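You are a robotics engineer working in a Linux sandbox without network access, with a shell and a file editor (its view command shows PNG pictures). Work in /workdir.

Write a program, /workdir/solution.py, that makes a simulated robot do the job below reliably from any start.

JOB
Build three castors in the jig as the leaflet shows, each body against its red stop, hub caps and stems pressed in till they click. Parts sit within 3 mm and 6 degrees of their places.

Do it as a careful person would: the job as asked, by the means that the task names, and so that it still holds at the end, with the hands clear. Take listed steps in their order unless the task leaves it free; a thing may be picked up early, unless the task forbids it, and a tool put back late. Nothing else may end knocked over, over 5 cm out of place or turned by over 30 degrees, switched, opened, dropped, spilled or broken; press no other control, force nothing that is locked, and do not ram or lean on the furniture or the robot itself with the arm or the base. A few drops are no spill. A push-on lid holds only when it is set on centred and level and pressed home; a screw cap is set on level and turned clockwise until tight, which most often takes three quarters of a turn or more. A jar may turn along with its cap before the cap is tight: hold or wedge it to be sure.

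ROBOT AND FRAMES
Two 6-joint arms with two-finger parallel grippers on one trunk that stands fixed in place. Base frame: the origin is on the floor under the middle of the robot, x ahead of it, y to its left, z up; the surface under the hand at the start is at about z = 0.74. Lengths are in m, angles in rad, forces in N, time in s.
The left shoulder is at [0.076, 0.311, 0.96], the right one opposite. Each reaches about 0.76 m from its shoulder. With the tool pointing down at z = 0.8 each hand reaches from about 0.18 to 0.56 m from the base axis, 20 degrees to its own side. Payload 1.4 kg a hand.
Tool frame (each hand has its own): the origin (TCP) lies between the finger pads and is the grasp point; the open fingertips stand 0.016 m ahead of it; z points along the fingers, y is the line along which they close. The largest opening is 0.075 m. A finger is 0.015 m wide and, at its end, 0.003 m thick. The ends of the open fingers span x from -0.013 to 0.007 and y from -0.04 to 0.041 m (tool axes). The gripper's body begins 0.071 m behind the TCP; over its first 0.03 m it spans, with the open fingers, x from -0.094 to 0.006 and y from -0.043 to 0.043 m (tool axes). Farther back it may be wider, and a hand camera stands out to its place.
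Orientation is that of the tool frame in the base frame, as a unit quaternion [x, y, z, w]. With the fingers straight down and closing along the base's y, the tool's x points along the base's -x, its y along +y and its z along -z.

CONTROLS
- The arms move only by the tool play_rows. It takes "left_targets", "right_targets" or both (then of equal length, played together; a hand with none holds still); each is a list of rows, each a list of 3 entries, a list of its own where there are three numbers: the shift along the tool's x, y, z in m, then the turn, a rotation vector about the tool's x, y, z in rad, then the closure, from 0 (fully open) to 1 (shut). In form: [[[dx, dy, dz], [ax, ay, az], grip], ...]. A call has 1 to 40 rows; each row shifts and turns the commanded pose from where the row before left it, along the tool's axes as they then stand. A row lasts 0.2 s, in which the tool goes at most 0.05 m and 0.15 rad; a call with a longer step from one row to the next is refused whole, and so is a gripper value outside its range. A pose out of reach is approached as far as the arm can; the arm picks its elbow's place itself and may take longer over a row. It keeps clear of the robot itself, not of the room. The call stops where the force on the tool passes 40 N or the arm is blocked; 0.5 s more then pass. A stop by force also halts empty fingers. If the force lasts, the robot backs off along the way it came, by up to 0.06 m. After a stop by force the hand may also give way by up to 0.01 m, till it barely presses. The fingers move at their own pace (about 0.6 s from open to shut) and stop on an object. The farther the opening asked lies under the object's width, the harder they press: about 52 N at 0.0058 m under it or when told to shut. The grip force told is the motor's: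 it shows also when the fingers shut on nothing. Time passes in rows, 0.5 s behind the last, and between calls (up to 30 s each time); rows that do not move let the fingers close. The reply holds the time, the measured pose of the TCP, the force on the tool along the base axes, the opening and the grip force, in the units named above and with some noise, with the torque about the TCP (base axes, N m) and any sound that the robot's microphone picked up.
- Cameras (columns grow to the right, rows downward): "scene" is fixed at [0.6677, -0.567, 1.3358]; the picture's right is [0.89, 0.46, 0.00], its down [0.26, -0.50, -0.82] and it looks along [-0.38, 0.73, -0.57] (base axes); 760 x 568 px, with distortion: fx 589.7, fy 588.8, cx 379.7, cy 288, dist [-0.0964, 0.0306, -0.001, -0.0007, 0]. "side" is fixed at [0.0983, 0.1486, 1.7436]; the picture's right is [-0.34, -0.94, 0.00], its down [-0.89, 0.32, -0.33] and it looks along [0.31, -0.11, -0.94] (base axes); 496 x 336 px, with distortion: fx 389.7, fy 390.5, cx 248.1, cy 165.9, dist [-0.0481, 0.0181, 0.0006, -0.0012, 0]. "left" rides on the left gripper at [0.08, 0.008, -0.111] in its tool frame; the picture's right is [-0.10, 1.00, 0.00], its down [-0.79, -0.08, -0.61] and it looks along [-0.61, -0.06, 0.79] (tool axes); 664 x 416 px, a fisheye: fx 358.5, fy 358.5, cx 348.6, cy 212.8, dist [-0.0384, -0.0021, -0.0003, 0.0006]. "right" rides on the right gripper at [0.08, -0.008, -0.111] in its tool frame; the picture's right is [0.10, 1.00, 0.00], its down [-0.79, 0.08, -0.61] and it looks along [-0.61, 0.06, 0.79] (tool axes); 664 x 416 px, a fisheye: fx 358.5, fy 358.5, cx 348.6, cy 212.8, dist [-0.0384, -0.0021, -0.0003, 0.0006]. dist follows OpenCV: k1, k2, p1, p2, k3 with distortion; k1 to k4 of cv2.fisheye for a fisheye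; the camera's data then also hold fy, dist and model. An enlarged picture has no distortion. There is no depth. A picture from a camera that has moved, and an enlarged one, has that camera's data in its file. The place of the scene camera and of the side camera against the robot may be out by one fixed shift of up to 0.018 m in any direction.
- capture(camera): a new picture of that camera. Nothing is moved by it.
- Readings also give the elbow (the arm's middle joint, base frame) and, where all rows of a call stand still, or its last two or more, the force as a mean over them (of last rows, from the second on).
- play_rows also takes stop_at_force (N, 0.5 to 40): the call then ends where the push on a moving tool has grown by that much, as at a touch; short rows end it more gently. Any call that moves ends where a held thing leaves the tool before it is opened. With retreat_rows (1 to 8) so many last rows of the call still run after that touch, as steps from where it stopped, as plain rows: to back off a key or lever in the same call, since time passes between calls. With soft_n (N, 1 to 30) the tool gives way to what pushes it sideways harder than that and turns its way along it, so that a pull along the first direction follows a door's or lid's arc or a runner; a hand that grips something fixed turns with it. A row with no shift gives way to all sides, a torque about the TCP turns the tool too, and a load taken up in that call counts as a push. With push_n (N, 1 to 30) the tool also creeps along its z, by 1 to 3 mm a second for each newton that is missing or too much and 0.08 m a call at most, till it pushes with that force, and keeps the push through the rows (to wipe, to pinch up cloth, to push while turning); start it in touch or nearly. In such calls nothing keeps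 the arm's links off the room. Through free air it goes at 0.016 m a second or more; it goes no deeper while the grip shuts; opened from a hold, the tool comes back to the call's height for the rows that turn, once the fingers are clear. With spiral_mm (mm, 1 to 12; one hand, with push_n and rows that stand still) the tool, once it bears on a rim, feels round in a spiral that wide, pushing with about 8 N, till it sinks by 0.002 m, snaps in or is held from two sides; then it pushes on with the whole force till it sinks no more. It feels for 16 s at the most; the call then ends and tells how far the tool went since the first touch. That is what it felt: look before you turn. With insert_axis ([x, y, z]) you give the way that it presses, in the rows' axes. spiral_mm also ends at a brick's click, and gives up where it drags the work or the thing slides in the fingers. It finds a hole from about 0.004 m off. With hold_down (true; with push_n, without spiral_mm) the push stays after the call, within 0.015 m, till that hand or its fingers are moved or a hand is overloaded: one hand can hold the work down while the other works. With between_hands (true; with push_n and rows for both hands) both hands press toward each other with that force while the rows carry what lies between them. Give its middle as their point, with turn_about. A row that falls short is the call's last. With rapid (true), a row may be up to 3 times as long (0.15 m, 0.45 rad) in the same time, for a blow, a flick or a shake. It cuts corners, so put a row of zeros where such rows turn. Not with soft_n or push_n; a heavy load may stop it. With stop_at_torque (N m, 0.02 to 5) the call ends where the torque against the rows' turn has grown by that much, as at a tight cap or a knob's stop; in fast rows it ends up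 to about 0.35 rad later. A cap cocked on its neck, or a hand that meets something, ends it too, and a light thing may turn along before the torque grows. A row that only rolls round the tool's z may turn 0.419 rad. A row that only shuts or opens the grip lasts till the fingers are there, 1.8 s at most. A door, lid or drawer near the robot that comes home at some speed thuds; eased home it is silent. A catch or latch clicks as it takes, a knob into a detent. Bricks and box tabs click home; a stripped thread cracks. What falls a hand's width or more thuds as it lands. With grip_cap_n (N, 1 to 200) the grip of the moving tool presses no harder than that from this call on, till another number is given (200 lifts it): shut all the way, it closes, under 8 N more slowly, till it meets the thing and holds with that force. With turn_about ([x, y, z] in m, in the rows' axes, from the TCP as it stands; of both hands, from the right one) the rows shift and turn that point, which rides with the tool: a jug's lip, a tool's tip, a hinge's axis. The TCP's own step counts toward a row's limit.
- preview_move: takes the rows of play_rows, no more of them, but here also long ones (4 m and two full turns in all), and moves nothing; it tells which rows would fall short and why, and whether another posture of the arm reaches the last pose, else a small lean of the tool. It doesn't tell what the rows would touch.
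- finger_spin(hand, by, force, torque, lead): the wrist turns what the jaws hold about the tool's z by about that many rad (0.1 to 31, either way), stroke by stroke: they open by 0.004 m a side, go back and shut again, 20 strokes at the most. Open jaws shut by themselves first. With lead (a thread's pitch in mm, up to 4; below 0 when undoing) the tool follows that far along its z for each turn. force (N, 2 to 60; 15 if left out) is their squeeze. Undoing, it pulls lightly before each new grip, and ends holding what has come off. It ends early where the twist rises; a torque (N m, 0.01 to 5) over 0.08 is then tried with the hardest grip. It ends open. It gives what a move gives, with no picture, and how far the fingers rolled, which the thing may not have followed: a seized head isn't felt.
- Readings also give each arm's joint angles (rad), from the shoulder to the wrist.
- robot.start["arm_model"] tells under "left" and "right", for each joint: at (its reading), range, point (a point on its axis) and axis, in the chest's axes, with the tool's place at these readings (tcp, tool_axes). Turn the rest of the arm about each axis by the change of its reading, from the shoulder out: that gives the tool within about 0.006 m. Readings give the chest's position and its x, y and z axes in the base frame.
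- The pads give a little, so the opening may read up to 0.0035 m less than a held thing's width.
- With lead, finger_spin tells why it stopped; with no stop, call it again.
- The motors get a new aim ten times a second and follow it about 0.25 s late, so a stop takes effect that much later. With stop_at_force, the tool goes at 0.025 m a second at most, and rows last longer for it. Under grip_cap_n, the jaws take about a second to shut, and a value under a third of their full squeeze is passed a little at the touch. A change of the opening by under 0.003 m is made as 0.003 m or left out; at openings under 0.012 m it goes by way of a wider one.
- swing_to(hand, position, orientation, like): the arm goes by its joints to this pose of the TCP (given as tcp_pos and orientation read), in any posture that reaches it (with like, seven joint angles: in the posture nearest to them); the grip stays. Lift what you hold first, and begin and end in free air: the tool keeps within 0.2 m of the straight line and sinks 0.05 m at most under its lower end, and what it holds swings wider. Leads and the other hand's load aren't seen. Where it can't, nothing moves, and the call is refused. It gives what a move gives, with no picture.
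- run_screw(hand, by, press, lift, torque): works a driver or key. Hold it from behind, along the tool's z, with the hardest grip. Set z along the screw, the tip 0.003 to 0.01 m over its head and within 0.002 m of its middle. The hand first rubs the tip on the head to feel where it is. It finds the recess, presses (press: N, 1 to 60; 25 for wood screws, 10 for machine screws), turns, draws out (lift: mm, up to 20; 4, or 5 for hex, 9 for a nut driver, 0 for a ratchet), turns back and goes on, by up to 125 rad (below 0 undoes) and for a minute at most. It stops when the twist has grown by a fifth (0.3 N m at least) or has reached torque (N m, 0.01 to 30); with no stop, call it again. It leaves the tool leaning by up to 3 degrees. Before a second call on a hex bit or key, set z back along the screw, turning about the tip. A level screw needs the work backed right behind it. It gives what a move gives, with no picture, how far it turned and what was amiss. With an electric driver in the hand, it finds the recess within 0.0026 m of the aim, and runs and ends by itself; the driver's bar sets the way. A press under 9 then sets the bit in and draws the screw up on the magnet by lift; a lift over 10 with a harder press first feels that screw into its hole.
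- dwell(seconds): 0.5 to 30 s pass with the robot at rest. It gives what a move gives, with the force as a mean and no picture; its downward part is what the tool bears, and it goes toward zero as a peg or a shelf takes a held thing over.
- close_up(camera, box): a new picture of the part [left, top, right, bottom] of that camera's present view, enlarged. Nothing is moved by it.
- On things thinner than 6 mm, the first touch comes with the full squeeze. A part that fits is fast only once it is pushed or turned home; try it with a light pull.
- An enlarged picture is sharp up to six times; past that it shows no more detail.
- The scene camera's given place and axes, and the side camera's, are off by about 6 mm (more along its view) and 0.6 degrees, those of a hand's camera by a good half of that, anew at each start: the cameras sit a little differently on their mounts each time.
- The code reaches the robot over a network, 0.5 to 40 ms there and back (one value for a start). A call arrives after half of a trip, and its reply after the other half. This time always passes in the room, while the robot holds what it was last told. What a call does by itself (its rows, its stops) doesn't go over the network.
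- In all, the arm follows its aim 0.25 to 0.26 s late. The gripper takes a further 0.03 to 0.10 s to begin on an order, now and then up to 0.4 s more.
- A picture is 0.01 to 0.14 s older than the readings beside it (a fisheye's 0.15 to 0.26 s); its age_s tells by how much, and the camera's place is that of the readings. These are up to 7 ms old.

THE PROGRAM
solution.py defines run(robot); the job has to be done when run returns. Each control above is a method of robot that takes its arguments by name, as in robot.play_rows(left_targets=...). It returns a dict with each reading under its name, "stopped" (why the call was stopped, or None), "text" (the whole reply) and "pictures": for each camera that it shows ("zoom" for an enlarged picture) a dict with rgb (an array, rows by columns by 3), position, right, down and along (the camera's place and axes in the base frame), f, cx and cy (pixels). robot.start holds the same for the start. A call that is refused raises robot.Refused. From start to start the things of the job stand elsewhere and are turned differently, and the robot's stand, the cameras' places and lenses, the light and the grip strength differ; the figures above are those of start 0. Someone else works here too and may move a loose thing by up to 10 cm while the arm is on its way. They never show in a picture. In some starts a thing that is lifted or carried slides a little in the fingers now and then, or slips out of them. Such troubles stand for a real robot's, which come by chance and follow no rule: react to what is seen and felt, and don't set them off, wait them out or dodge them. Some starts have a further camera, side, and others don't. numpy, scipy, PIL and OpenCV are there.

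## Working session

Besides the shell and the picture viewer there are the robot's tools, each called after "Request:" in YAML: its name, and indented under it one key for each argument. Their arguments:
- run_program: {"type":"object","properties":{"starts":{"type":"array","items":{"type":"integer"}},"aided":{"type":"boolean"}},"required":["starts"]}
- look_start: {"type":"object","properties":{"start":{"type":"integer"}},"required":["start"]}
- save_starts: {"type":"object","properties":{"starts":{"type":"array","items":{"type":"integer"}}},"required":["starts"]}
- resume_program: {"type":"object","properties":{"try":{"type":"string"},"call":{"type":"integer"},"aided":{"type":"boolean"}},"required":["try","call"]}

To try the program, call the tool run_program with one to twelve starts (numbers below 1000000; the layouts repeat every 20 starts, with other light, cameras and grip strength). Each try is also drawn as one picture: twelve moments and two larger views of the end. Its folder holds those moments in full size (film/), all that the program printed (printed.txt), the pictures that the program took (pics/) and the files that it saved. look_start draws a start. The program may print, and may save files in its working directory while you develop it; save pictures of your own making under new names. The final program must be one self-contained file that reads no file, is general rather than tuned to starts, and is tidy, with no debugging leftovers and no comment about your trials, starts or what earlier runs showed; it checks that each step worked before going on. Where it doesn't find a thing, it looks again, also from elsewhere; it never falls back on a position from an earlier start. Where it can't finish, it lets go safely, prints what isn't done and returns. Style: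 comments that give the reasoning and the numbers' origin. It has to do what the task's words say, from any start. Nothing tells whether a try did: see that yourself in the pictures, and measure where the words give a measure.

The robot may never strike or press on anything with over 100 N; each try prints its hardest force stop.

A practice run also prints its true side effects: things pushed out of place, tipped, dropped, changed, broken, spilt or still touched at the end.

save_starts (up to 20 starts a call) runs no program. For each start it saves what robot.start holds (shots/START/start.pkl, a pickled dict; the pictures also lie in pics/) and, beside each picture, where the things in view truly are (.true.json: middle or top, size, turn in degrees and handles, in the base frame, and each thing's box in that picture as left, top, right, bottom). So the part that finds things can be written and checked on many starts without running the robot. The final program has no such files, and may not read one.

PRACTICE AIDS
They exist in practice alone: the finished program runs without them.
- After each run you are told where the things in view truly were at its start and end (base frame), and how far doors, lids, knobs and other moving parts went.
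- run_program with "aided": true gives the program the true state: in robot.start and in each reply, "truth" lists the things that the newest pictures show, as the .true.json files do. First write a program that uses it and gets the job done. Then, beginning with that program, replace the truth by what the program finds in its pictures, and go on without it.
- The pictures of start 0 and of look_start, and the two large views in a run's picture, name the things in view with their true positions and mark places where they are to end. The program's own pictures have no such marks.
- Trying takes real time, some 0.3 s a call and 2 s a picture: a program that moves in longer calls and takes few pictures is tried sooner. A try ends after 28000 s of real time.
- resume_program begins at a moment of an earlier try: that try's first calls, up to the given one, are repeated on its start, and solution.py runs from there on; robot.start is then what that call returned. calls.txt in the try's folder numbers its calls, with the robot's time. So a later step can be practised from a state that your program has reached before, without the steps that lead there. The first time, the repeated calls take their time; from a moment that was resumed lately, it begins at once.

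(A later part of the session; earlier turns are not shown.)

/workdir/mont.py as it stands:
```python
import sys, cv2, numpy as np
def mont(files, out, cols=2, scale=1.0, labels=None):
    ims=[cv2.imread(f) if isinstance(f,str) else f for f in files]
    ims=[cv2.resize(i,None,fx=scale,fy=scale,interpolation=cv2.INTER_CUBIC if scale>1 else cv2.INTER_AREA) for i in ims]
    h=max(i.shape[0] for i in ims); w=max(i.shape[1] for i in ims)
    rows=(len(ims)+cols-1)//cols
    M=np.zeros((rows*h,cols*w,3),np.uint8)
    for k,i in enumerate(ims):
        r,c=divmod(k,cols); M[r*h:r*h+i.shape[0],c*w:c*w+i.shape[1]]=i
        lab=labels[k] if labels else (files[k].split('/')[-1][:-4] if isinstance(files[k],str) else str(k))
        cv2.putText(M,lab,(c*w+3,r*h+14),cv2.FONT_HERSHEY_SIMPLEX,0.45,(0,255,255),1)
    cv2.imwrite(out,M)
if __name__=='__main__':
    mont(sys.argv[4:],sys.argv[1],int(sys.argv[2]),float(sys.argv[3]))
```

View /workdir/tmp/a.png

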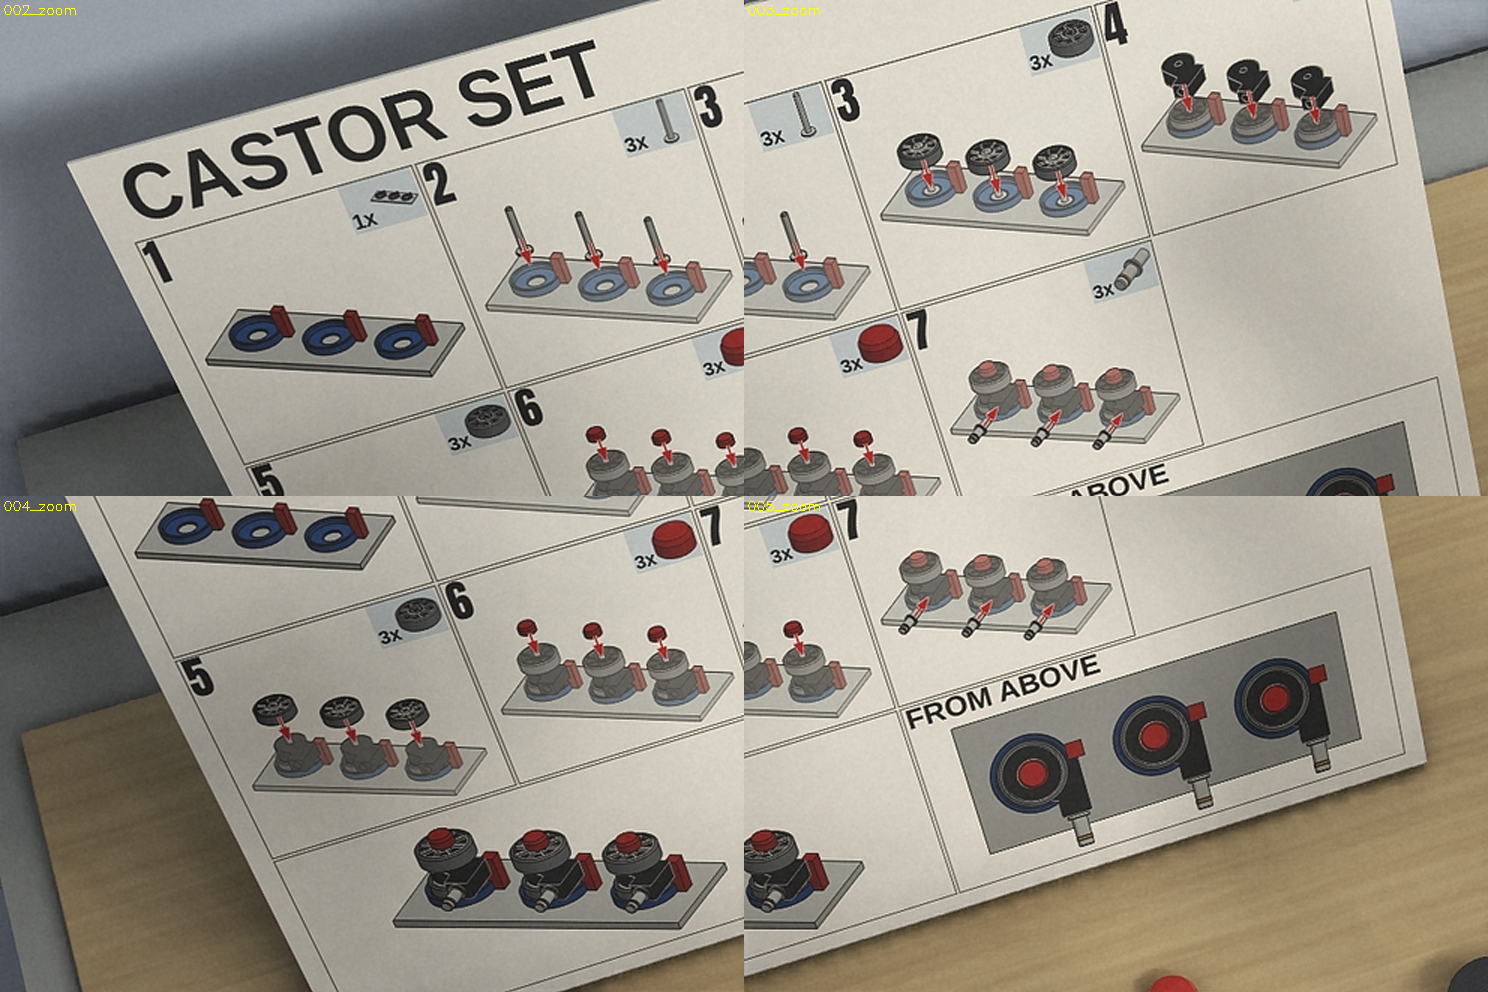

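View /workdir/tmp/b.png

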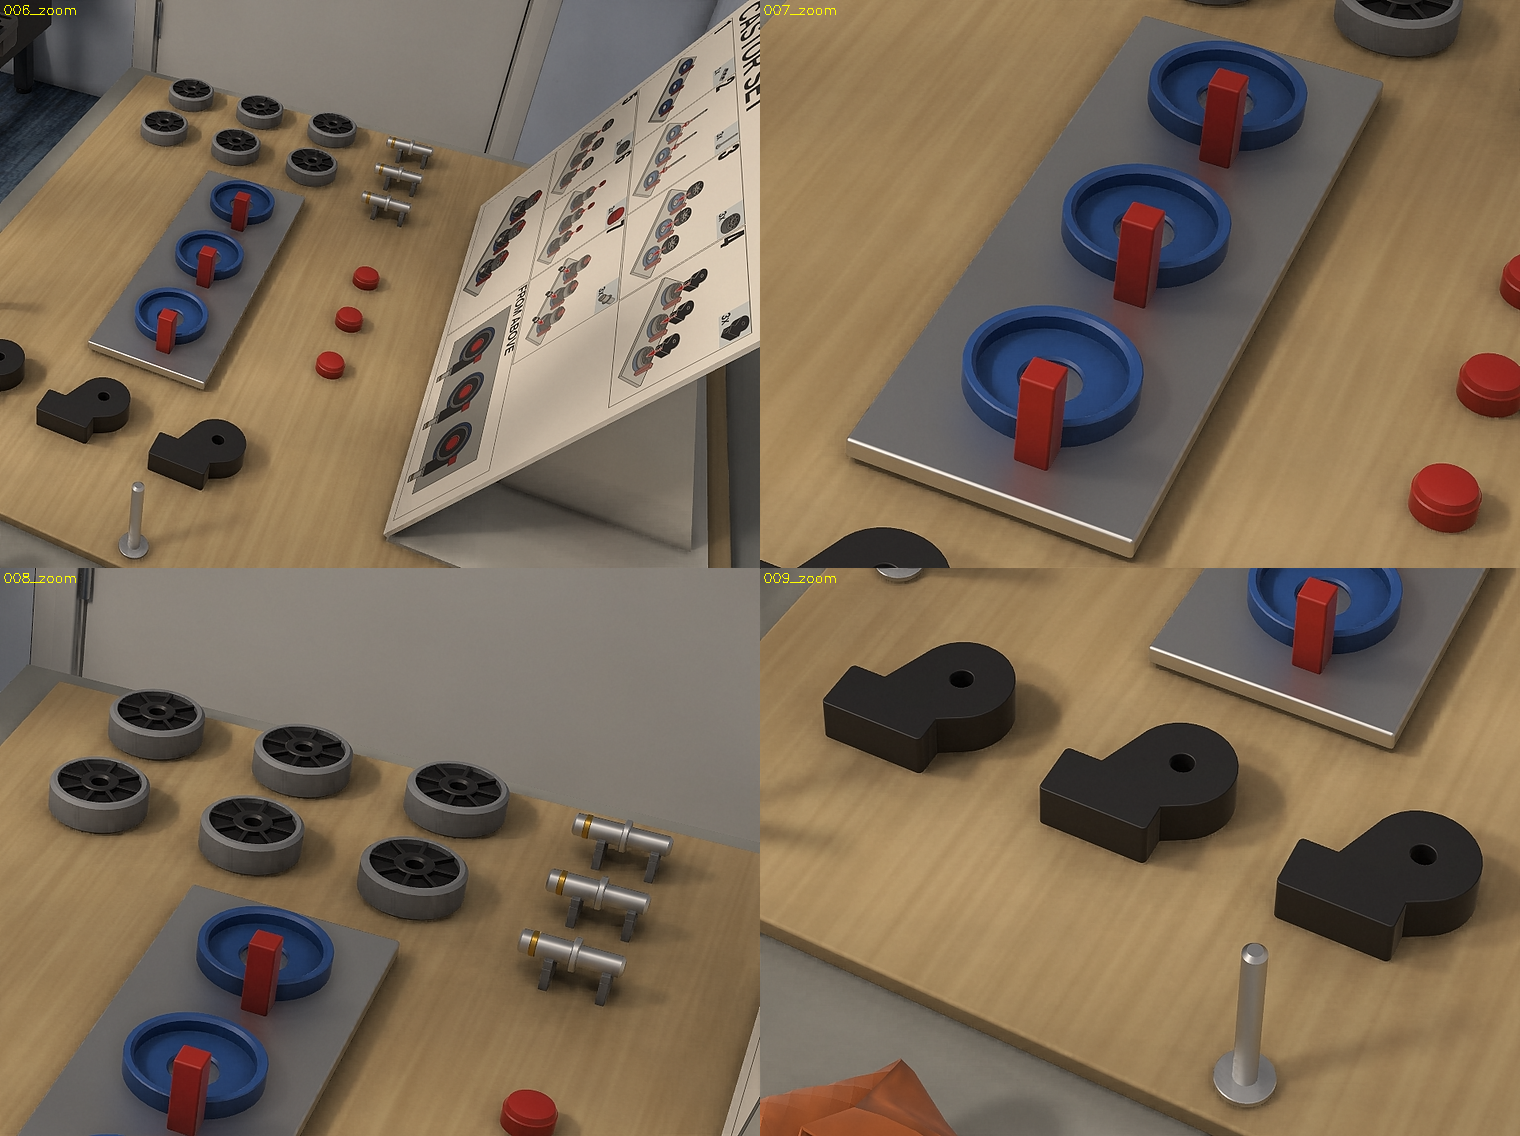

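```bash
cd /workdir; python3 - <<'EOF'
import pickle, json, numpy as np, cv2, glob
from mont import mont
sc=[];sd=[]
for s in range(20):
    d=pickle.load(open(f'shots/{s}/start.pkl','rb'))
    print(s, list(d['pictures'].keys()), d['left_tcp_pos'], d['right_tcp_pos'], d['chest position'], d['pictures']['scene']['position'], d['pictures']['scene']['rgb'].shape, d['pictures']['left']['rgb'].shape, d['pictures']['left']['f'], d['pictures']['side']['position'] if 'side' in d['pictures'] else None)
    sc.append(d['pictures']['scene']['rgb'][:,:,::-1].copy())
    if 'side' in d['pictures']: sd.append(d['pictures']['side']['rgb'][:,:,::-1].copy())
mont(sc[:12],'tmp/a.png',4,0.62); mont(sc[12:],'tmp/a2.png',4,0.62); mont(sd,'tmp/b.png',4,0.9)
EOF
```

```text
0 ['scene', 'right', 'left', 'side'] [0.2569, 0.4716, 0.9938] [0.3063, -0.1326, 1.0028] [-0.0001, -0.0001, 0.96] [ 0.6677 -0.567   1.3358] (568, 760, 3) (416, 664, 3) 358.5 [0.0983 0.1486 1.7436]
1 ['scene', 'right', 'left', 'side'] [0.3444, 0.1889, 0.9689] [0.3043, -0.1302, 0.9687] [-0.0001, 0.0001, 0.9599] [0.1382 0.9827 1.6892] (568, 760, 3) (416, 664, 3) 358.5 [0.122  0.1177 2.1194]
2 ['scene', 'right', 'left', 'side'] [0.2382, 0.4936, 0.9669] [0.2663, -0.0621, 0.9686] [-0.0002, 0.0002, 0.96] [ 0.7337 -0.6039  1.8079] (568, 760, 3) (416, 664, 3) 358.5 [0.1735 0.3355 1.7665]
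3 ['scene', 'right', 'left', 'side'] [0.3378, 0.205, 0.9685] [0.3212, -0.0939, 0.9691] [-0.0001, -0.0, 0.96] [0.3755 1.0567 1.7823] (568, 760, 3) (416, 664, 3) 358.5 [-0.017   0.4082  2.0793]
4 ['scene', 'right', 'left', 'side'] [0.2377, 0.4912, 0.9682] [0.2584, -0.0909, 1.0006] [-0.0001, 0.0001, 0.9602] [-0.1643  1.4091  1.7825] (568, 760, 3) (416, 664, 3) 358.5 [0.1498 0.226  1.742 ]
5 ['scene', 'right', 'left', 'side'] [0.2114, 0.5178, 0.9675] [0.2708, -0.021, 0.9693] [0.0002, -0.0001, 0.96] [-0.0845  1.2019  1.5713] (568, 760, 3) (416, 664, 3) 358.5 [0.2045 0.2703 1.7972]
6 ['scene', 'right', 'left', 'side'] [0.3154, 0.2377, 0.968] [0.2677, -0.055, 0.9689] [0.0001, -0.0002, 0.9601] [-0.1947  1.044   1.5981] (568, 760, 3) (416, 664, 3) 358.5 [-0.0472  0.463   2.0336]
7 ['scene', 'right', 'left', 'side'] [0.337, 0.2094, 0.9691] [0.3019, -0.1407, 1.0008] [-0.0001, 0.0001, 0.96] [0.0329 0.7923 1.3535] (568, 760, 3) (416, 664, 3) 358.5 [0.4814 0.1391 1.7727]
8 ['scene', 'right', 'left', 'side'] [0.3053, 0.1381, 0.9689] [0.3075, -0.1318, 0.9689] [0.0, -0.0001, 0.96] [ 0.7101 -0.4032  1.5124] (568, 760, 3) (416, 664, 3) 358.5 [0.0374 0.3365 2.0409]
9 ['scene', 'right', 'left', 'side'] [0.2508, 0.4767, 0.9668] [0.3193, -0.094, 0.9693] [-0.0, -0.0, 0.9598] [0.5482 0.7019 1.528 ] (568, 760, 3) (416, 664, 3) 358.5 [0.1515 0.1512 1.7614]
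10 ['scene', 'right', 'left', 'side'] [0.2543, 0.4687, 1.015] [0.3112, -0.1202, 0.9694] [0.0, -0.0001, 0.9601] [0.5308 0.6032 1.6084] (568, 760, 3) (416, 664, 3) 358.5 [0.0432 0.0997 1.7253]
11 ['scene', 'right', 'left', 'side'] [0.2312, 0.5011, 0.9941] [0.2659, -0.063, 1.0164] [-0.0001, -0.0003, 0.9602] [0.5184 0.7298 1.5839] (568, 760, 3) (416, 664, 3) 358.5 [0.1186 0.9904 1.0658]
12 ['scene', 'right', 'left', 'side'] [0.257, 0.4721, 0.9891] [0.3202, -0.0916, 0.9691] [-0.0001, 0.0001, 0.9599] [0.5725 0.792  1.3851] (568, 760, 3) (416, 664, 3) 358.5 [0.1031 0.1097 2.0892]
13 ['scene', 'right', 'left', 'side'] [0.2628, 0.4591, 1.0031] [0.2993, -0.1421, 0.9683] [0.0001, -0.0, 0.9599] [0.4596 0.8716 1.3831] (568, 760, 3) (416, 664, 3) 358.5 [0.0923 0.2698 1.7306]
14 ['scene', 'right', 'left', 'side'] [0.2965, 0.1549, 1.0042] [0.2649, -0.0682, 0.9691] [-0.0001, -0.0001, 0.9599] [ 0.7602 -0.5415  1.4986] (568, 760, 3) (416, 664, 3) 358.5 [0.5393 0.2933 1.8024]
15 ['scene', 'right', 'left', 'side'] [0.3373, 0.2065, 0.9685] [0.2625, -0.0714, 0.997] [-0.0001, -0.0001, 0.96] [ 0.7264 -0.4057  1.4833] (568, 760, 3) (416, 664, 3) 358.5 [ 0.1292 -0.6821  1.1759]
16 ['scene', 'right', 'left', 'side'] [0.2416, 0.485, 0.9674] [0.3145, -0.1107, 0.9692] [-0.0, -0.0, 0.96] [ 0.7271 -0.4386  1.4052] (568, 760, 3) (416, 664, 3) 358.5 [0.0398 0.1429 1.7285]
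17 ['scene', 'right', 'left', 'side'] [0.3148, 0.2395, 0.9685] [0.3172, -0.1074, 0.9686] [-0.0001, -0.0001, 0.9601] [-0.4644  1.1783  1.8453] (568, 760, 3) (416, 664, 3) 358.5 [0.3551 0.1941 1.7836]
18 ['scene', 'right', 'left', 'side'] [0.29, 0.1651, 0.9996] [0.3104, -0.12, 0.9687] [0.0, -0.0001, 0.9599] [0.0786 0.8268 1.3478] (568, 760, 3) (416, 664, 3) 358.5 [0.1801 0.2385 1.7729]
19 ['scene', 'right', 'left', 'side'] [0.2044, 0.5153, 0.9682] [0.2682, -0.0465, 0.9696] [0.0, -0.0001, 0.96] [0.7265 0.9325 1.3631] (568, 760, 3) (416, 664, 3) 358.5 [0.1148 0.2959 1.7825]
```

View /workdir/tmp/a.png

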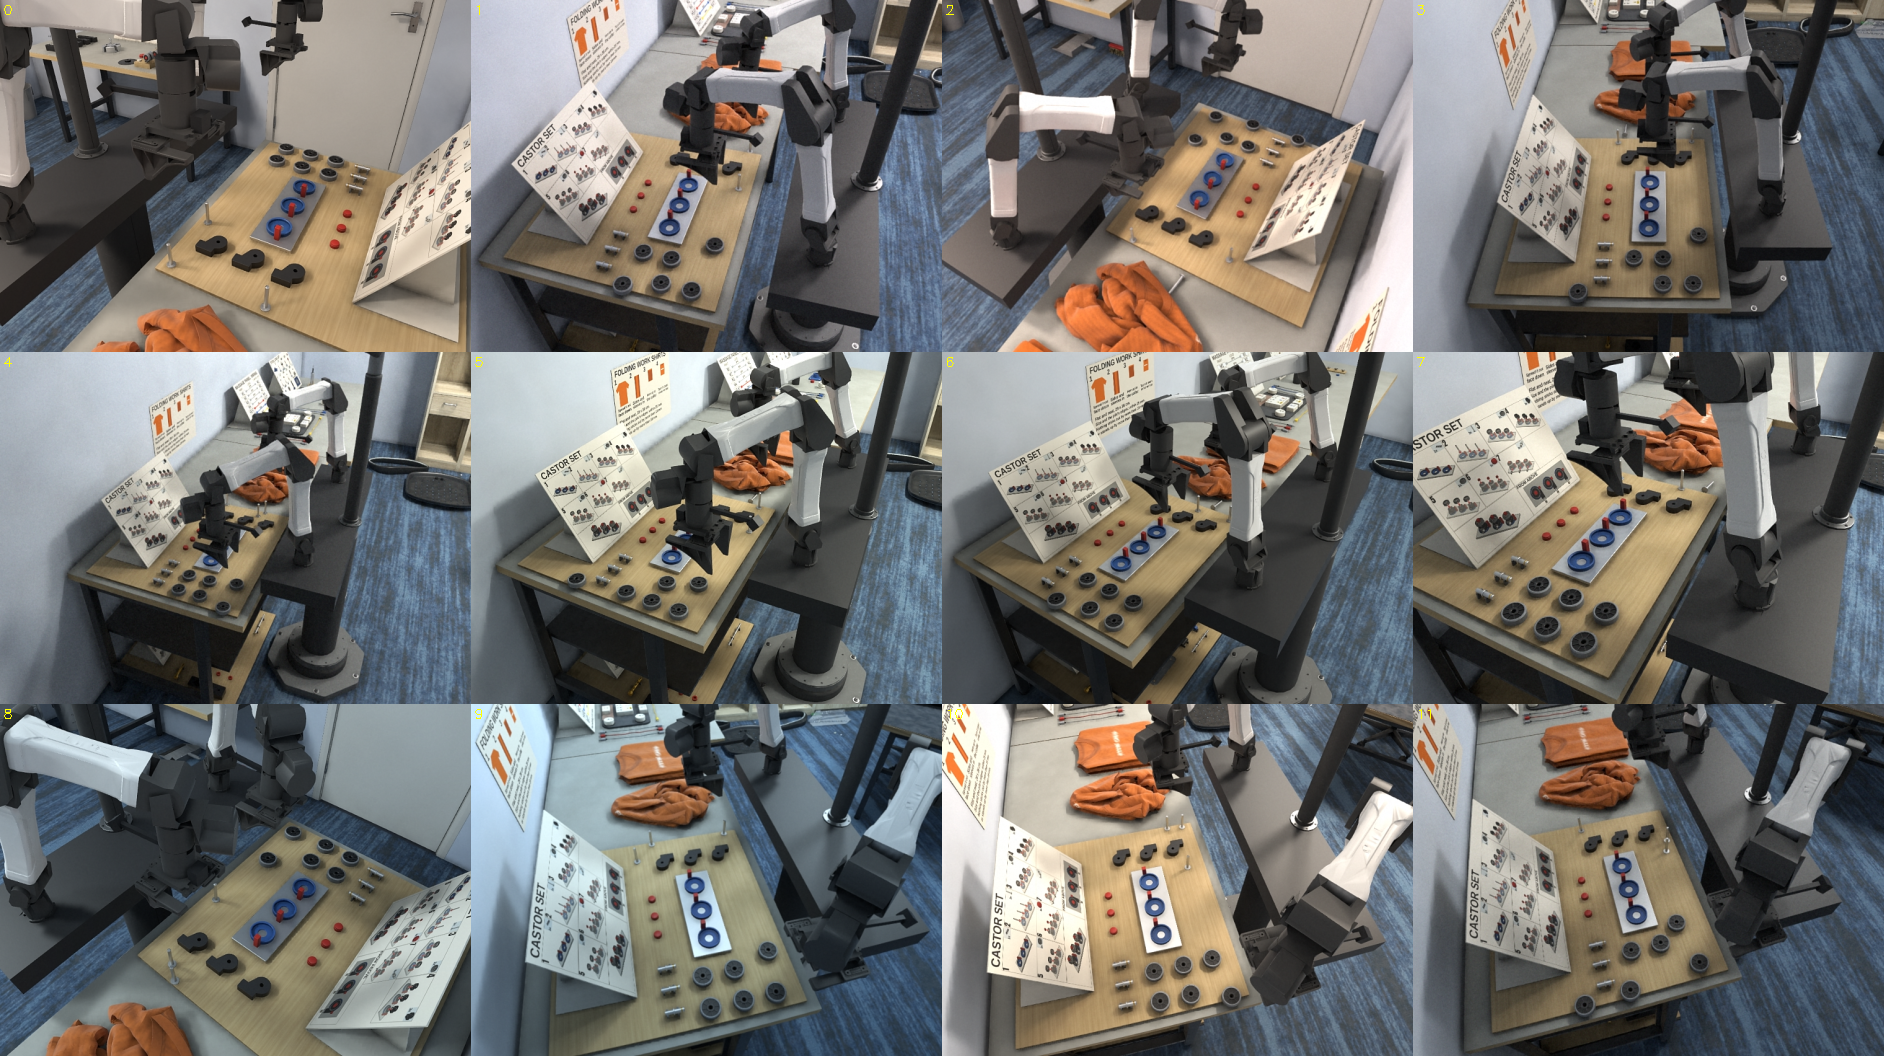

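View /workdir/tmp/b.png

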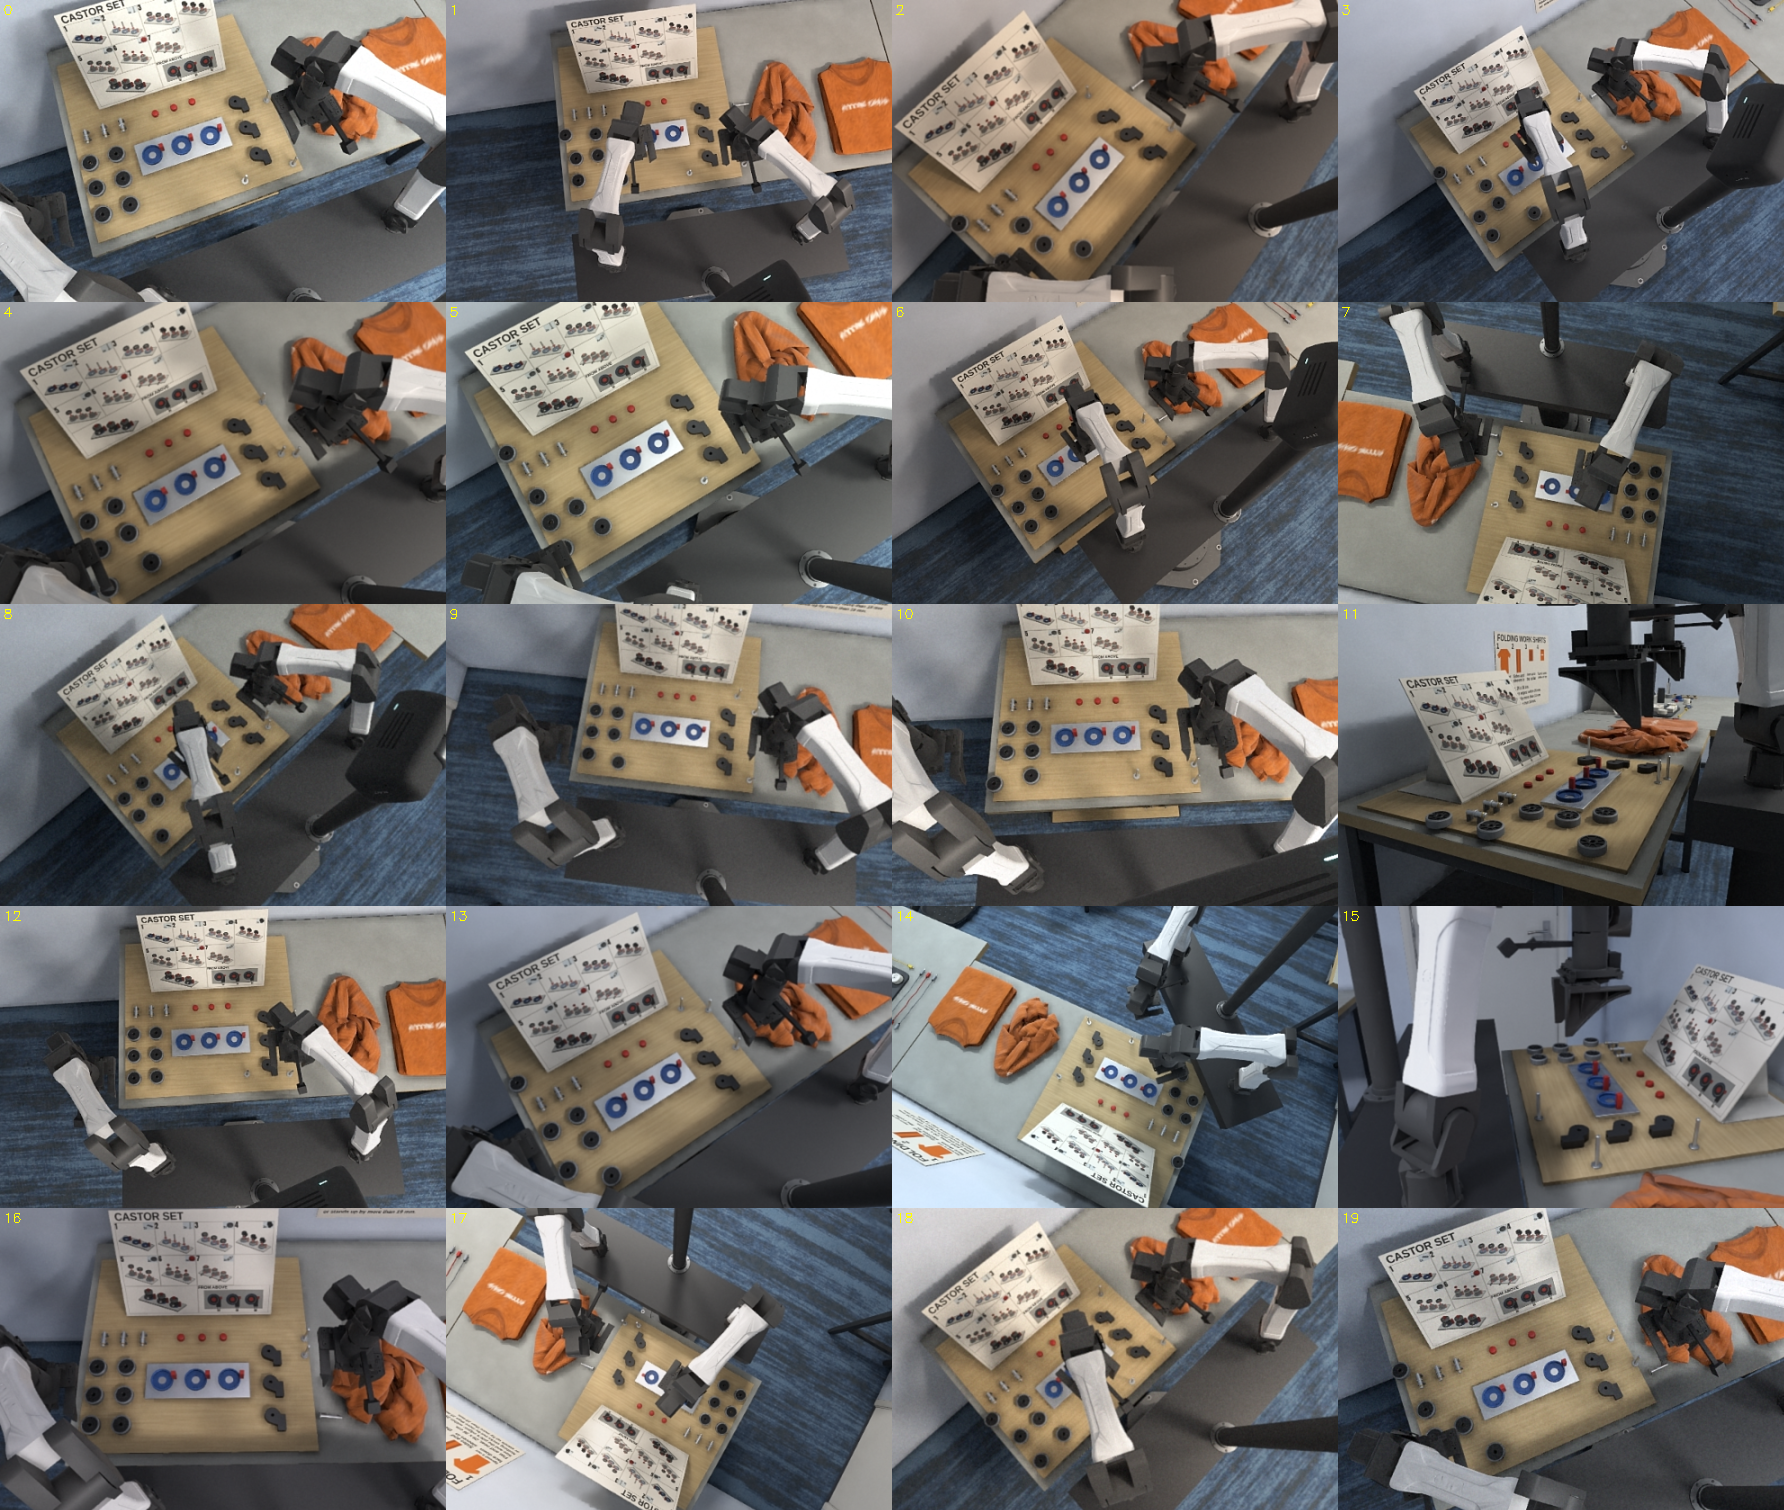

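```bash
cd /workdir; cat > tr.py <<'EOF'
import json,glob,numpy as np
def truth(s):
    T=[]
    for f in glob.glob(f'shots/{s}/pics/*.true.json'):
        for t in json.load(open(f))['things']:
            if not any(u['name']==t['name'] and np.allclose(u['centre'],t['centre'],atol=1e-3) for u in T): T.append(t)
    return T
if __name__=='__main__':
  for s in range(20):
    T=truth(s)
    print('==',s)
    for n in sorted(set(t['name'] for t in T)):
        print('  ',n[-5:],' '.join('(%.3f %.3f %.3f y%d t%d)'%(*t['centre'],t['yaw'],t['tilt']) for t in T if t['name']==n))
EOF
python3 tr.py
```

```text
== 0
    axle (0.306 0.005 0.780 y-144 t0) (0.307 -0.147 0.780 y-175 t0) (0.528 -0.153 0.780 y-54 t0)
    body (0.360 -0.062 0.758 y-90 t90) (0.450 -0.062 0.758 y-90 t90) (0.540 -0.062 0.758 y-90 t90)
    stem (0.592 0.406 0.766 y-90 t90) (0.592 0.351 0.766 y-90 t90)
   wheel (0.350 0.415 0.757 y-90 t0) (0.350 0.335 0.757 y-90 t0) (0.430 0.415 0.757 y-90 t0) (0.430 0.335 0.757 y-90 t0) (0.510 0.415 0.757 y-90 t0) (0.510 0.335 0.757 y-90 t0)
   b cap (0.600 0.190 0.755 y-90 t0) (0.600 0.130 0.755 y-90 t0)
== 1
    axle (0.319 0.018 0.780 y30 t0) (0.323 -0.185 0.772 y119 t0) (0.547 -0.214 0.747 y-178 t96)
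    body (0.360 -0.062 0.758 y-90 t90) (0.450 -0.062 0.758 y-90 t90) (0.540 -0.062 0.758 y-90 t90)
    stem (0.592 0.406 0.766 y-90 t90) (0.592 0.351 0.766 y-90 t90)
   wheel (0.350 0.415 0.757 y-90 t0) (0.331 0.260 0.757 y-40 t0) (0.430 0.415 0.757 y-90 t0) (0.430 0.335 0.757 y-90 t0) (0.522 0.445 0.757 y-118 t0) (0.510 0.335 0.757 y-90 t0)
   b cap (0.600 0.190 0.755 y-90 t0) (0.600 0.130 0.755 y-90 t0)
== 2
    axle (0.299 -0.090 0.780 y-139 t0) (0.566 -0.013 0.780 y178 t0) (0.473 -0.149 0.747 y1 t96)
    body (0.289 0.009 0.758 y-90 t90) (0.379 0.009 0.758 y-90 t90) (0.469 0.009 0.758 y-90 t90)
    stem (0.521 0.476 0.766 y-90 t90) (0.521 0.421 0.766 y-90 t90)
   wheel (0.279 0.486 0.757 y-90 t0) (0.269 0.346 0.757 y102 t0) (0.578 0.517 0.757 y125 t0) (0.359 0.406 0.757 y-90 t0) (0.412 0.511 0.757 y96 t0) (0.439 0.406 0.757 y-90 t0)
   b cap (0.529 0.261 0.755 y-90 t0) (0.529 0.201 0.755 y-90 t0)
== 3
    axle (0.494 -0.148 0.747 y-5 t96) (0.255 -0.083 0.780 y114 t0) (0.514 -0.074 0.780 y-128 t0)
    body (0.289 0.009 0.758 y-90 t90) (0.379 0.009 0.758 y-90 t90) (0.469 0.009 0.758 y-90 t90)
    stem (0.521 0.476 0.766 y-90 t90) (0.521 0.421 0.766 y-90 t90)
   wheel (0.279 0.486 0.757 y-90 t0) (0.255 0.326 0.757 y-40 t0) (0.359 0.486 0.757 y-90 t0) (0.359 0.406 0.757 y-90 t0) (0.581 0.515 0.757 y-41 t0) (0.439 0.406 0.757 y-90 t0)
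   b cap (0.529 0.261 0.755 y-90 t0) (0.529 0.201 0.755 y-90 t0)
== 4
    axle (0.322 -0.091 0.780 y134 t0) (0.344 -0.057 0.780 y-2 t0) (0.504 -0.094 0.780 y-49 t0)
    body (0.289 0.009 0.758 y-90 t90) (0.379 0.009 0.758 y-90 t90) (0.469 0.009 0.758 y-90 t90)
    stem (0.521 0.476 0.766 y-90 t90) (0.521 0.421 0.766 y-90 t90)
   wheel (0.264 0.508 0.757 y137 t0) (0.264 0.387 0.757 y52 t0) (0.359 0.486 0.757 y-90 t0) (0.359 0.406 0.757 y-90 t0) (0.439 0.486 0.757 y-90 t0) (0.439 0.406 0.757 y-90 t0)
   b cap (0.529 0.261 0.755 y-90 t0) (0.529 0.201 0.755 y-90 t0)
== 5
    axle (0.343 -0.105 0.747 y178 t96) (0.301 -0.047 0.780 y-47 t0) (0.280 0.105 0.780 y-95 t0)
    body (0.324 0.044 0.758 y-90 t90) (0.414 0.044 0.758 y-90 t90) (0.504 0.044 0.758 y-90 t90)
    stem (0.556 0.512 0.766 y-90 t90) (0.556 0.457 0.766 y-90 t90)
   wheel (0.314 0.521 0.757 y-90 t0) (0.314 0.406 0.757 y48 t0) (0.394 0.521 0.757 y-90 t0) (0.394 0.441 0.757 y-90 t0) (0.474 0.521 0.757 y-90 t0) (0.627 0.541 0.757 y-19 t0)
   b cap (0.564 0.296 0.755 y-90 t0) (0.564 0.236 0.755 y-90 t0)
== 6
    axle (0.276 -0.034 0.780 y12 t0) (0.394 -0.029 0.780 y-90 t0) (0.360 -0.105 0.747 y-5 t96)
    body (0.324 0.044 0.758 y-90 t90) (0.414 0.044 0.758 y-90 t90) (0.504 0.044 0.758 y-90 t90)
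    stem (0.556 0.512 0.766 y-90 t90) (0.556 0.457 0.766 y-90 t90)
   wheel (0.314 0.521 0.757 y-90 t0) (0.314 0.441 0.757 y-90 t0) (0.394 0.521 0.757 y-90 t0) (0.394 0.441 0.757 y-90 t0) (0.491 0.546 0.757 y62 t0) (0.474 0.441 0.757 y-90 t0)
   b cap (0.564 0.296 0.755 y-90 t0) (0.564 0.236 0.755 y-90 t0)
== 7
    axle (0.351 -0.122 0.780 y161 t0) (0.535 -0.097 0.780 y138 t0) (0.286 -0.176 0.747 y-14 t96)
    body (0.324 -0.027 0.758 y-90 t90) (0.414 -0.027 0.758 y-90 t90) (0.504 -0.027 0.758 y-90 t90)
    stem (0.556 0.441 0.766 y-90 t90) (0.556 0.386 0.766 y-90 t90)
   wheel (0.314 0.450 0.757 y-90 t0) (0.314 0.370 0.757 y-90 t0) (0.394 0.450 0.757 y-90 t0) (0.394 0.370 0.757 y-90 t0) (0.474 0.450 0.757 y-90 t0) (0.474 0.370 0.757 y-90 t0)
   b cap (0.564 0.225 0.755 y-90 t0) (0.564 0.165 0.755 y-90 t0)
== 8
    axle (0.324 -0.170 0.780 y-90 t0) (0.277 0.033 0.780 y28 t0) (0.359 -0.196 0.780 y99 t0)
    body (0.324 -0.097 0.758 y-90 t90) (0.414 -0.097 0.758 y-90 t90) (0.504 -0.097 0.758 y-90 t90)
    stem (0.556 0.370 0.766 y-90 t90) (0.556 0.315 0.766 y-90 t90)
   wheel (0.290 0.366 0.757 y42 t0) (0.298 0.228 0.757 y58 t0) (0.394 0.380 0.757 y-90 t0) (0.394 0.300 0.757 y-90 t0) (0.474 0.380 0.757 y-90 t0) (0.474 0.300 0.757 y-90 t0)
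   b cap (0.564 0.155 0.755 y-90 t0) (0.564 0.095 0.755 y-90 t0)
== 9
    axle (0.287 -0.120 0.780 y-79 t0) (0.535 -0.122 0.780 y-147 t0) (0.590 -0.056 0.780 y-65 t0)
    body (0.324 -0.027 0.758 y-90 t90) (0.414 -0.027 0.758 y-90 t90) (0.504 -0.027 0.758 y-90 t90)
    stem (0.556 0.441 0.766 y-90 t90) (0.556 0.386 0.766 y-90 t90)
   wheel (0.314 0.450 0.757 y-90 t0) (0.296 0.341 0.757 y24 t0) (0.394 0.450 0.757 y-90 t0) (0.394 0.370 0.757 y-90 t0) (0.474 0.450 0.757 y-90 t0) (0.474 0.370 0.757 y-90 t0)
   b cap (0.564 0.225 0.755 y-90 t0) (0.564 0.165 0.755 y-90 t0)
== 10
    axle (0.338 0.020 0.780 y-82 t0) (0.314 -0.154 0.780 y-69 t0) (0.366 -0.158 0.780 y132 t0)
    body (0.360 -0.062 0.758 y-90 t90) (0.450 -0.062 0.758 y-90 t90) (0.540 -0.062 0.758 y-90 t90)
    stem (0.592 0.406 0.766 y-90 t90) (0.592 0.351 0.766 y-90 t90)
   wheel (0.330 0.445 0.757 y-63 t0) (0.350 0.335 0.757 y-90 t0) (0.430 0.415 0.757 y-90 t0) (0.430 0.335 0.757 y-90 t0) (0.510 0.415 0.757 y-90 t0) (0.510 0.335 0.757 y-90 t0)
   b cap (0.600 0.190 0.755 y-90 t0) (0.600 0.130 0.755 y-90 t0)
== 11
    axle (0.266 0.017 0.780 y-14 t0) (0.532 -0.105 0.780 y-162 t0) (0.281 0.061 0.780 y-155 t0)
    body (0.324 -0.027 0.758 y-90 t90) (0.414 -0.027 0.758 y-90 t90) (0.504 -0.027 0.758 y-90 t90)
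    stem (0.556 0.441 0.766 y-90 t90) (0.556 0.386 0.766 y-90 t90)
   wheel (0.314 0.450 0.757 y-90 t0) (0.334 0.323 0.757 y-144 t0) (0.617 0.479 0.757 y11 t0) (0.394 0.370 0.757 y-90 t0) (0.502 0.472 0.757 y140 t0) (0.474 0.370 0.757 y-90 t0)
   b cap (0.564 0.225 0.755 y-90 t0) (0.564 0.165 0.755 y-90 t0)
== 12
    axle (0.333 -0.132 0.780 y136 t0) (0.549 -0.165 0.780 y152 t0) (0.342 0.019 0.780 y72 t0)
    body (0.360 -0.062 0.758 y-90 t90) (0.450 -0.062 0.758 y-90 t90) (0.540 -0.062 0.758 y-90 t90)
    stem (0.592 0.406 0.766 y-90 t90) (0.592 0.351 0.766 y-90 t90)
   wheel (0.350 0.415 0.757 y-90 t0) (0.350 0.335 0.757 y-90 t0) (0.430 0.415 0.757 y-90 t0) (0.430 0.335 0.757 y-90 t0) (0.510 0.415 0.757 y-90 t0) (0.510 0.335 0.757 y-90 t0)
   b cap (0.600 0.190 0.755 y-90 t0) (0.600 0.130 0.755 y-90 t0)
== 13
    axle (0.367 -0.158 0.780 y176 t0) (0.517 -0.165 0.780 y151 t0) (0.569 -0.096 0.780 y-107 t0)
    body (0.289 -0.062 0.758 y-90 t90) (0.379 -0.062 0.758 y-90 t90) (0.469 -0.062 0.758 y-90 t90)
    stem (0.521 0.406 0.766 y-90 t90) (0.521 0.351 0.766 y-90 t90)
   wheel (0.323 0.424 0.757 y6 t0) (0.250 0.336 0.757 y136 t0) (0.615 0.436 0.757 y-5 t0) (0.359 0.335 0.757 y-90 t0) (0.439 0.415 0.757 y-90 t0) (0.439 0.335 0.757 y-90 t0)
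   b cap (0.529 0.190 0.755 y-90 t0) (0.529 0.130 0.755 y-90 t0)
== 14
    axle (0.708 0.016 0.780 y8 t0) (0.362 -0.033 0.780 y124 t0) (0.513 -0.181 0.780 y-17 t0)
    body (0.498 -0.089 0.758 y-45 t90) (0.562 -0.026 0.758 y-45 t90) (0.626 0.038 0.758 y-45 t90)
    stem (0.332 0.405 0.766 y-45 t90) (0.371 0.366 0.766 y-45 t90)
   wheel (0.362 0.496 0.757 y10 t0) (0.210 0.184 0.757 y-45 t0) (0.210 0.297 0.757 y-45 t0) (0.267 0.241 0.757 y-45 t0) (0.267 0.354 0.757 y-45 t0) (0.324 0.297 0.757 y-45 t0)
   b cap (0.490 0.258 0.755 y-45 t0) (0.532 0.216 0.755 y-45 t0)
== 15
    axle (0.505 -0.132 0.780 y106 t0) (0.308 -0.146 0.780 y-27 t0) (0.233 0.030 0.780 y174 t0)
    body (0.289 -0.062 0.758 y-90 t90) (0.379 -0.062 0.758 y-90 t90) (0.469 -0.062 0.758 y-90 t90)
    stem (0.521 0.406 0.766 y-90 t90) (0.521 0.351 0.766 y-90 t90)
   wheel (0.279 0.415 0.757 y-90 t0) (0.279 0.335 0.757 y-90 t0) (0.359 0.415 0.757 y-90 t0) (0.359 0.335 0.757 y-90 t0) (0.465 0.447 0.757 y-144 t0) (0.439 0.335 0.757 y-90 t0)
   b cap (0.529 0.190 0.755 y-90 t0) (0.529 0.130 0.755 y-90 t0)
== 16
    axle (0.298 -0.139 0.747 y3 t96) (0.523 -0.091 0.780 y-66 t0) (0.472 -0.086 0.780 y-151 t0)
    body (0.289 0.009 0.758 y-90 t90) (0.379 0.009 0.758 y-90 t90) (0.469 0.009 0.758 y-90 t90)
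    stem (0.521 0.476 0.766 y-90 t90) (0.521 0.421 0.766 y-90 t90)
   wheel (0.279 0.486 0.757 y-90 t0) (0.279 0.406 0.757 y-90 t0) (0.359 0.486 0.757 y-90 t0) (0.359 0.406 0.757 y-90 t0) (0.439 0.486 0.757 y-90 t0) (0.439 0.406 0.757 y-90 t0)
   b cap (0.529 0.261 0.755 y-90 t0) (0.529 0.201 0.755 y-90 t0)
== 17
    axle (0.236 -0.034 0.780 y81 t0) (0.497 -0.138 0.747 y161 t96) (0.257 -0.090 0.780 y61 t0)
    body (0.289 0.009 0.758 y-90 t90) (0.379 0.009 0.758 y-90 t90) (0.469 0.009 0.758 y-90 t90)
    stem (0.521 0.476 0.766 y-90 t90) (0.521 0.421 0.766 y-90 t90)
   wheel (0.279 0.486 0.757 y-90 t0) (0.279 0.406 0.757 y-90 t0) (0.359 0.486 0.757 y-90 t0) (0.359 0.406 0.757 y-90 t0) (0.439 0.486 0.757 y-90 t0) (0.439 0.406 0.757 y-90 t0)
   b cap (0.529 0.261 0.755 y-90 t0) (0.529 0.201 0.755 y-90 t0)
== 18
    axle (0.271 0.062 0.780 y-58 t0) (0.294 -0.117 0.780 y-113 t0) (0.585 -0.087 0.780 y33 t0)
    body (0.324 -0.027 0.758 y-90 t90) (0.414 -0.027 0.758 y-90 t90) (0.504 -0.027 0.758 y-90 t90)
    stem (0.556 0.441 0.766 y-90 t90) (0.556 0.386 0.766 y-90 t90)
   wheel (0.290 0.453 0.757 y-135 t0) (0.302 0.344 0.757 y117 t0) (0.394 0.450 0.757 y-90 t0) (0.394 0.370 0.757 y-90 t0) (0.501 0.484 0.757 y64 t0) (0.474 0.370 0.757 y-90 t0)
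   b cap (0.564 0.225 0.755 y-90 t0) (0.564 0.165 0.755 y-90 t0)
== 19
    axle (0.333 -0.025 0.780 y33 t0) (0.294 -0.080 0.747 y11 t96) (0.429 0.006 0.780 y-90 t0)
    body (0.289 0.079 0.758 y-90 t90) (0.379 0.079 0.758 y-90 t90) (0.469 0.079 0.758 y-90 t90)
    stem (0.521 0.547 0.766 y-90 t90) (0.521 0.492 0.766 y-90 t90)
   wheel (0.265 0.575 0.757 y29 t0) (0.260 0.423 0.757 y155 t0) (0.359 0.556 0.757 y-90 t0) (0.359 0.476 0.757 y-90 t0) (0.439 0.556 0.757 y-90 t0) (0.573 0.590 0.757 y65 t0)
   b cap (0.529 0.331 0.755 y-90 t0) (0.529 0.271 0.755 y-90 t0)
```

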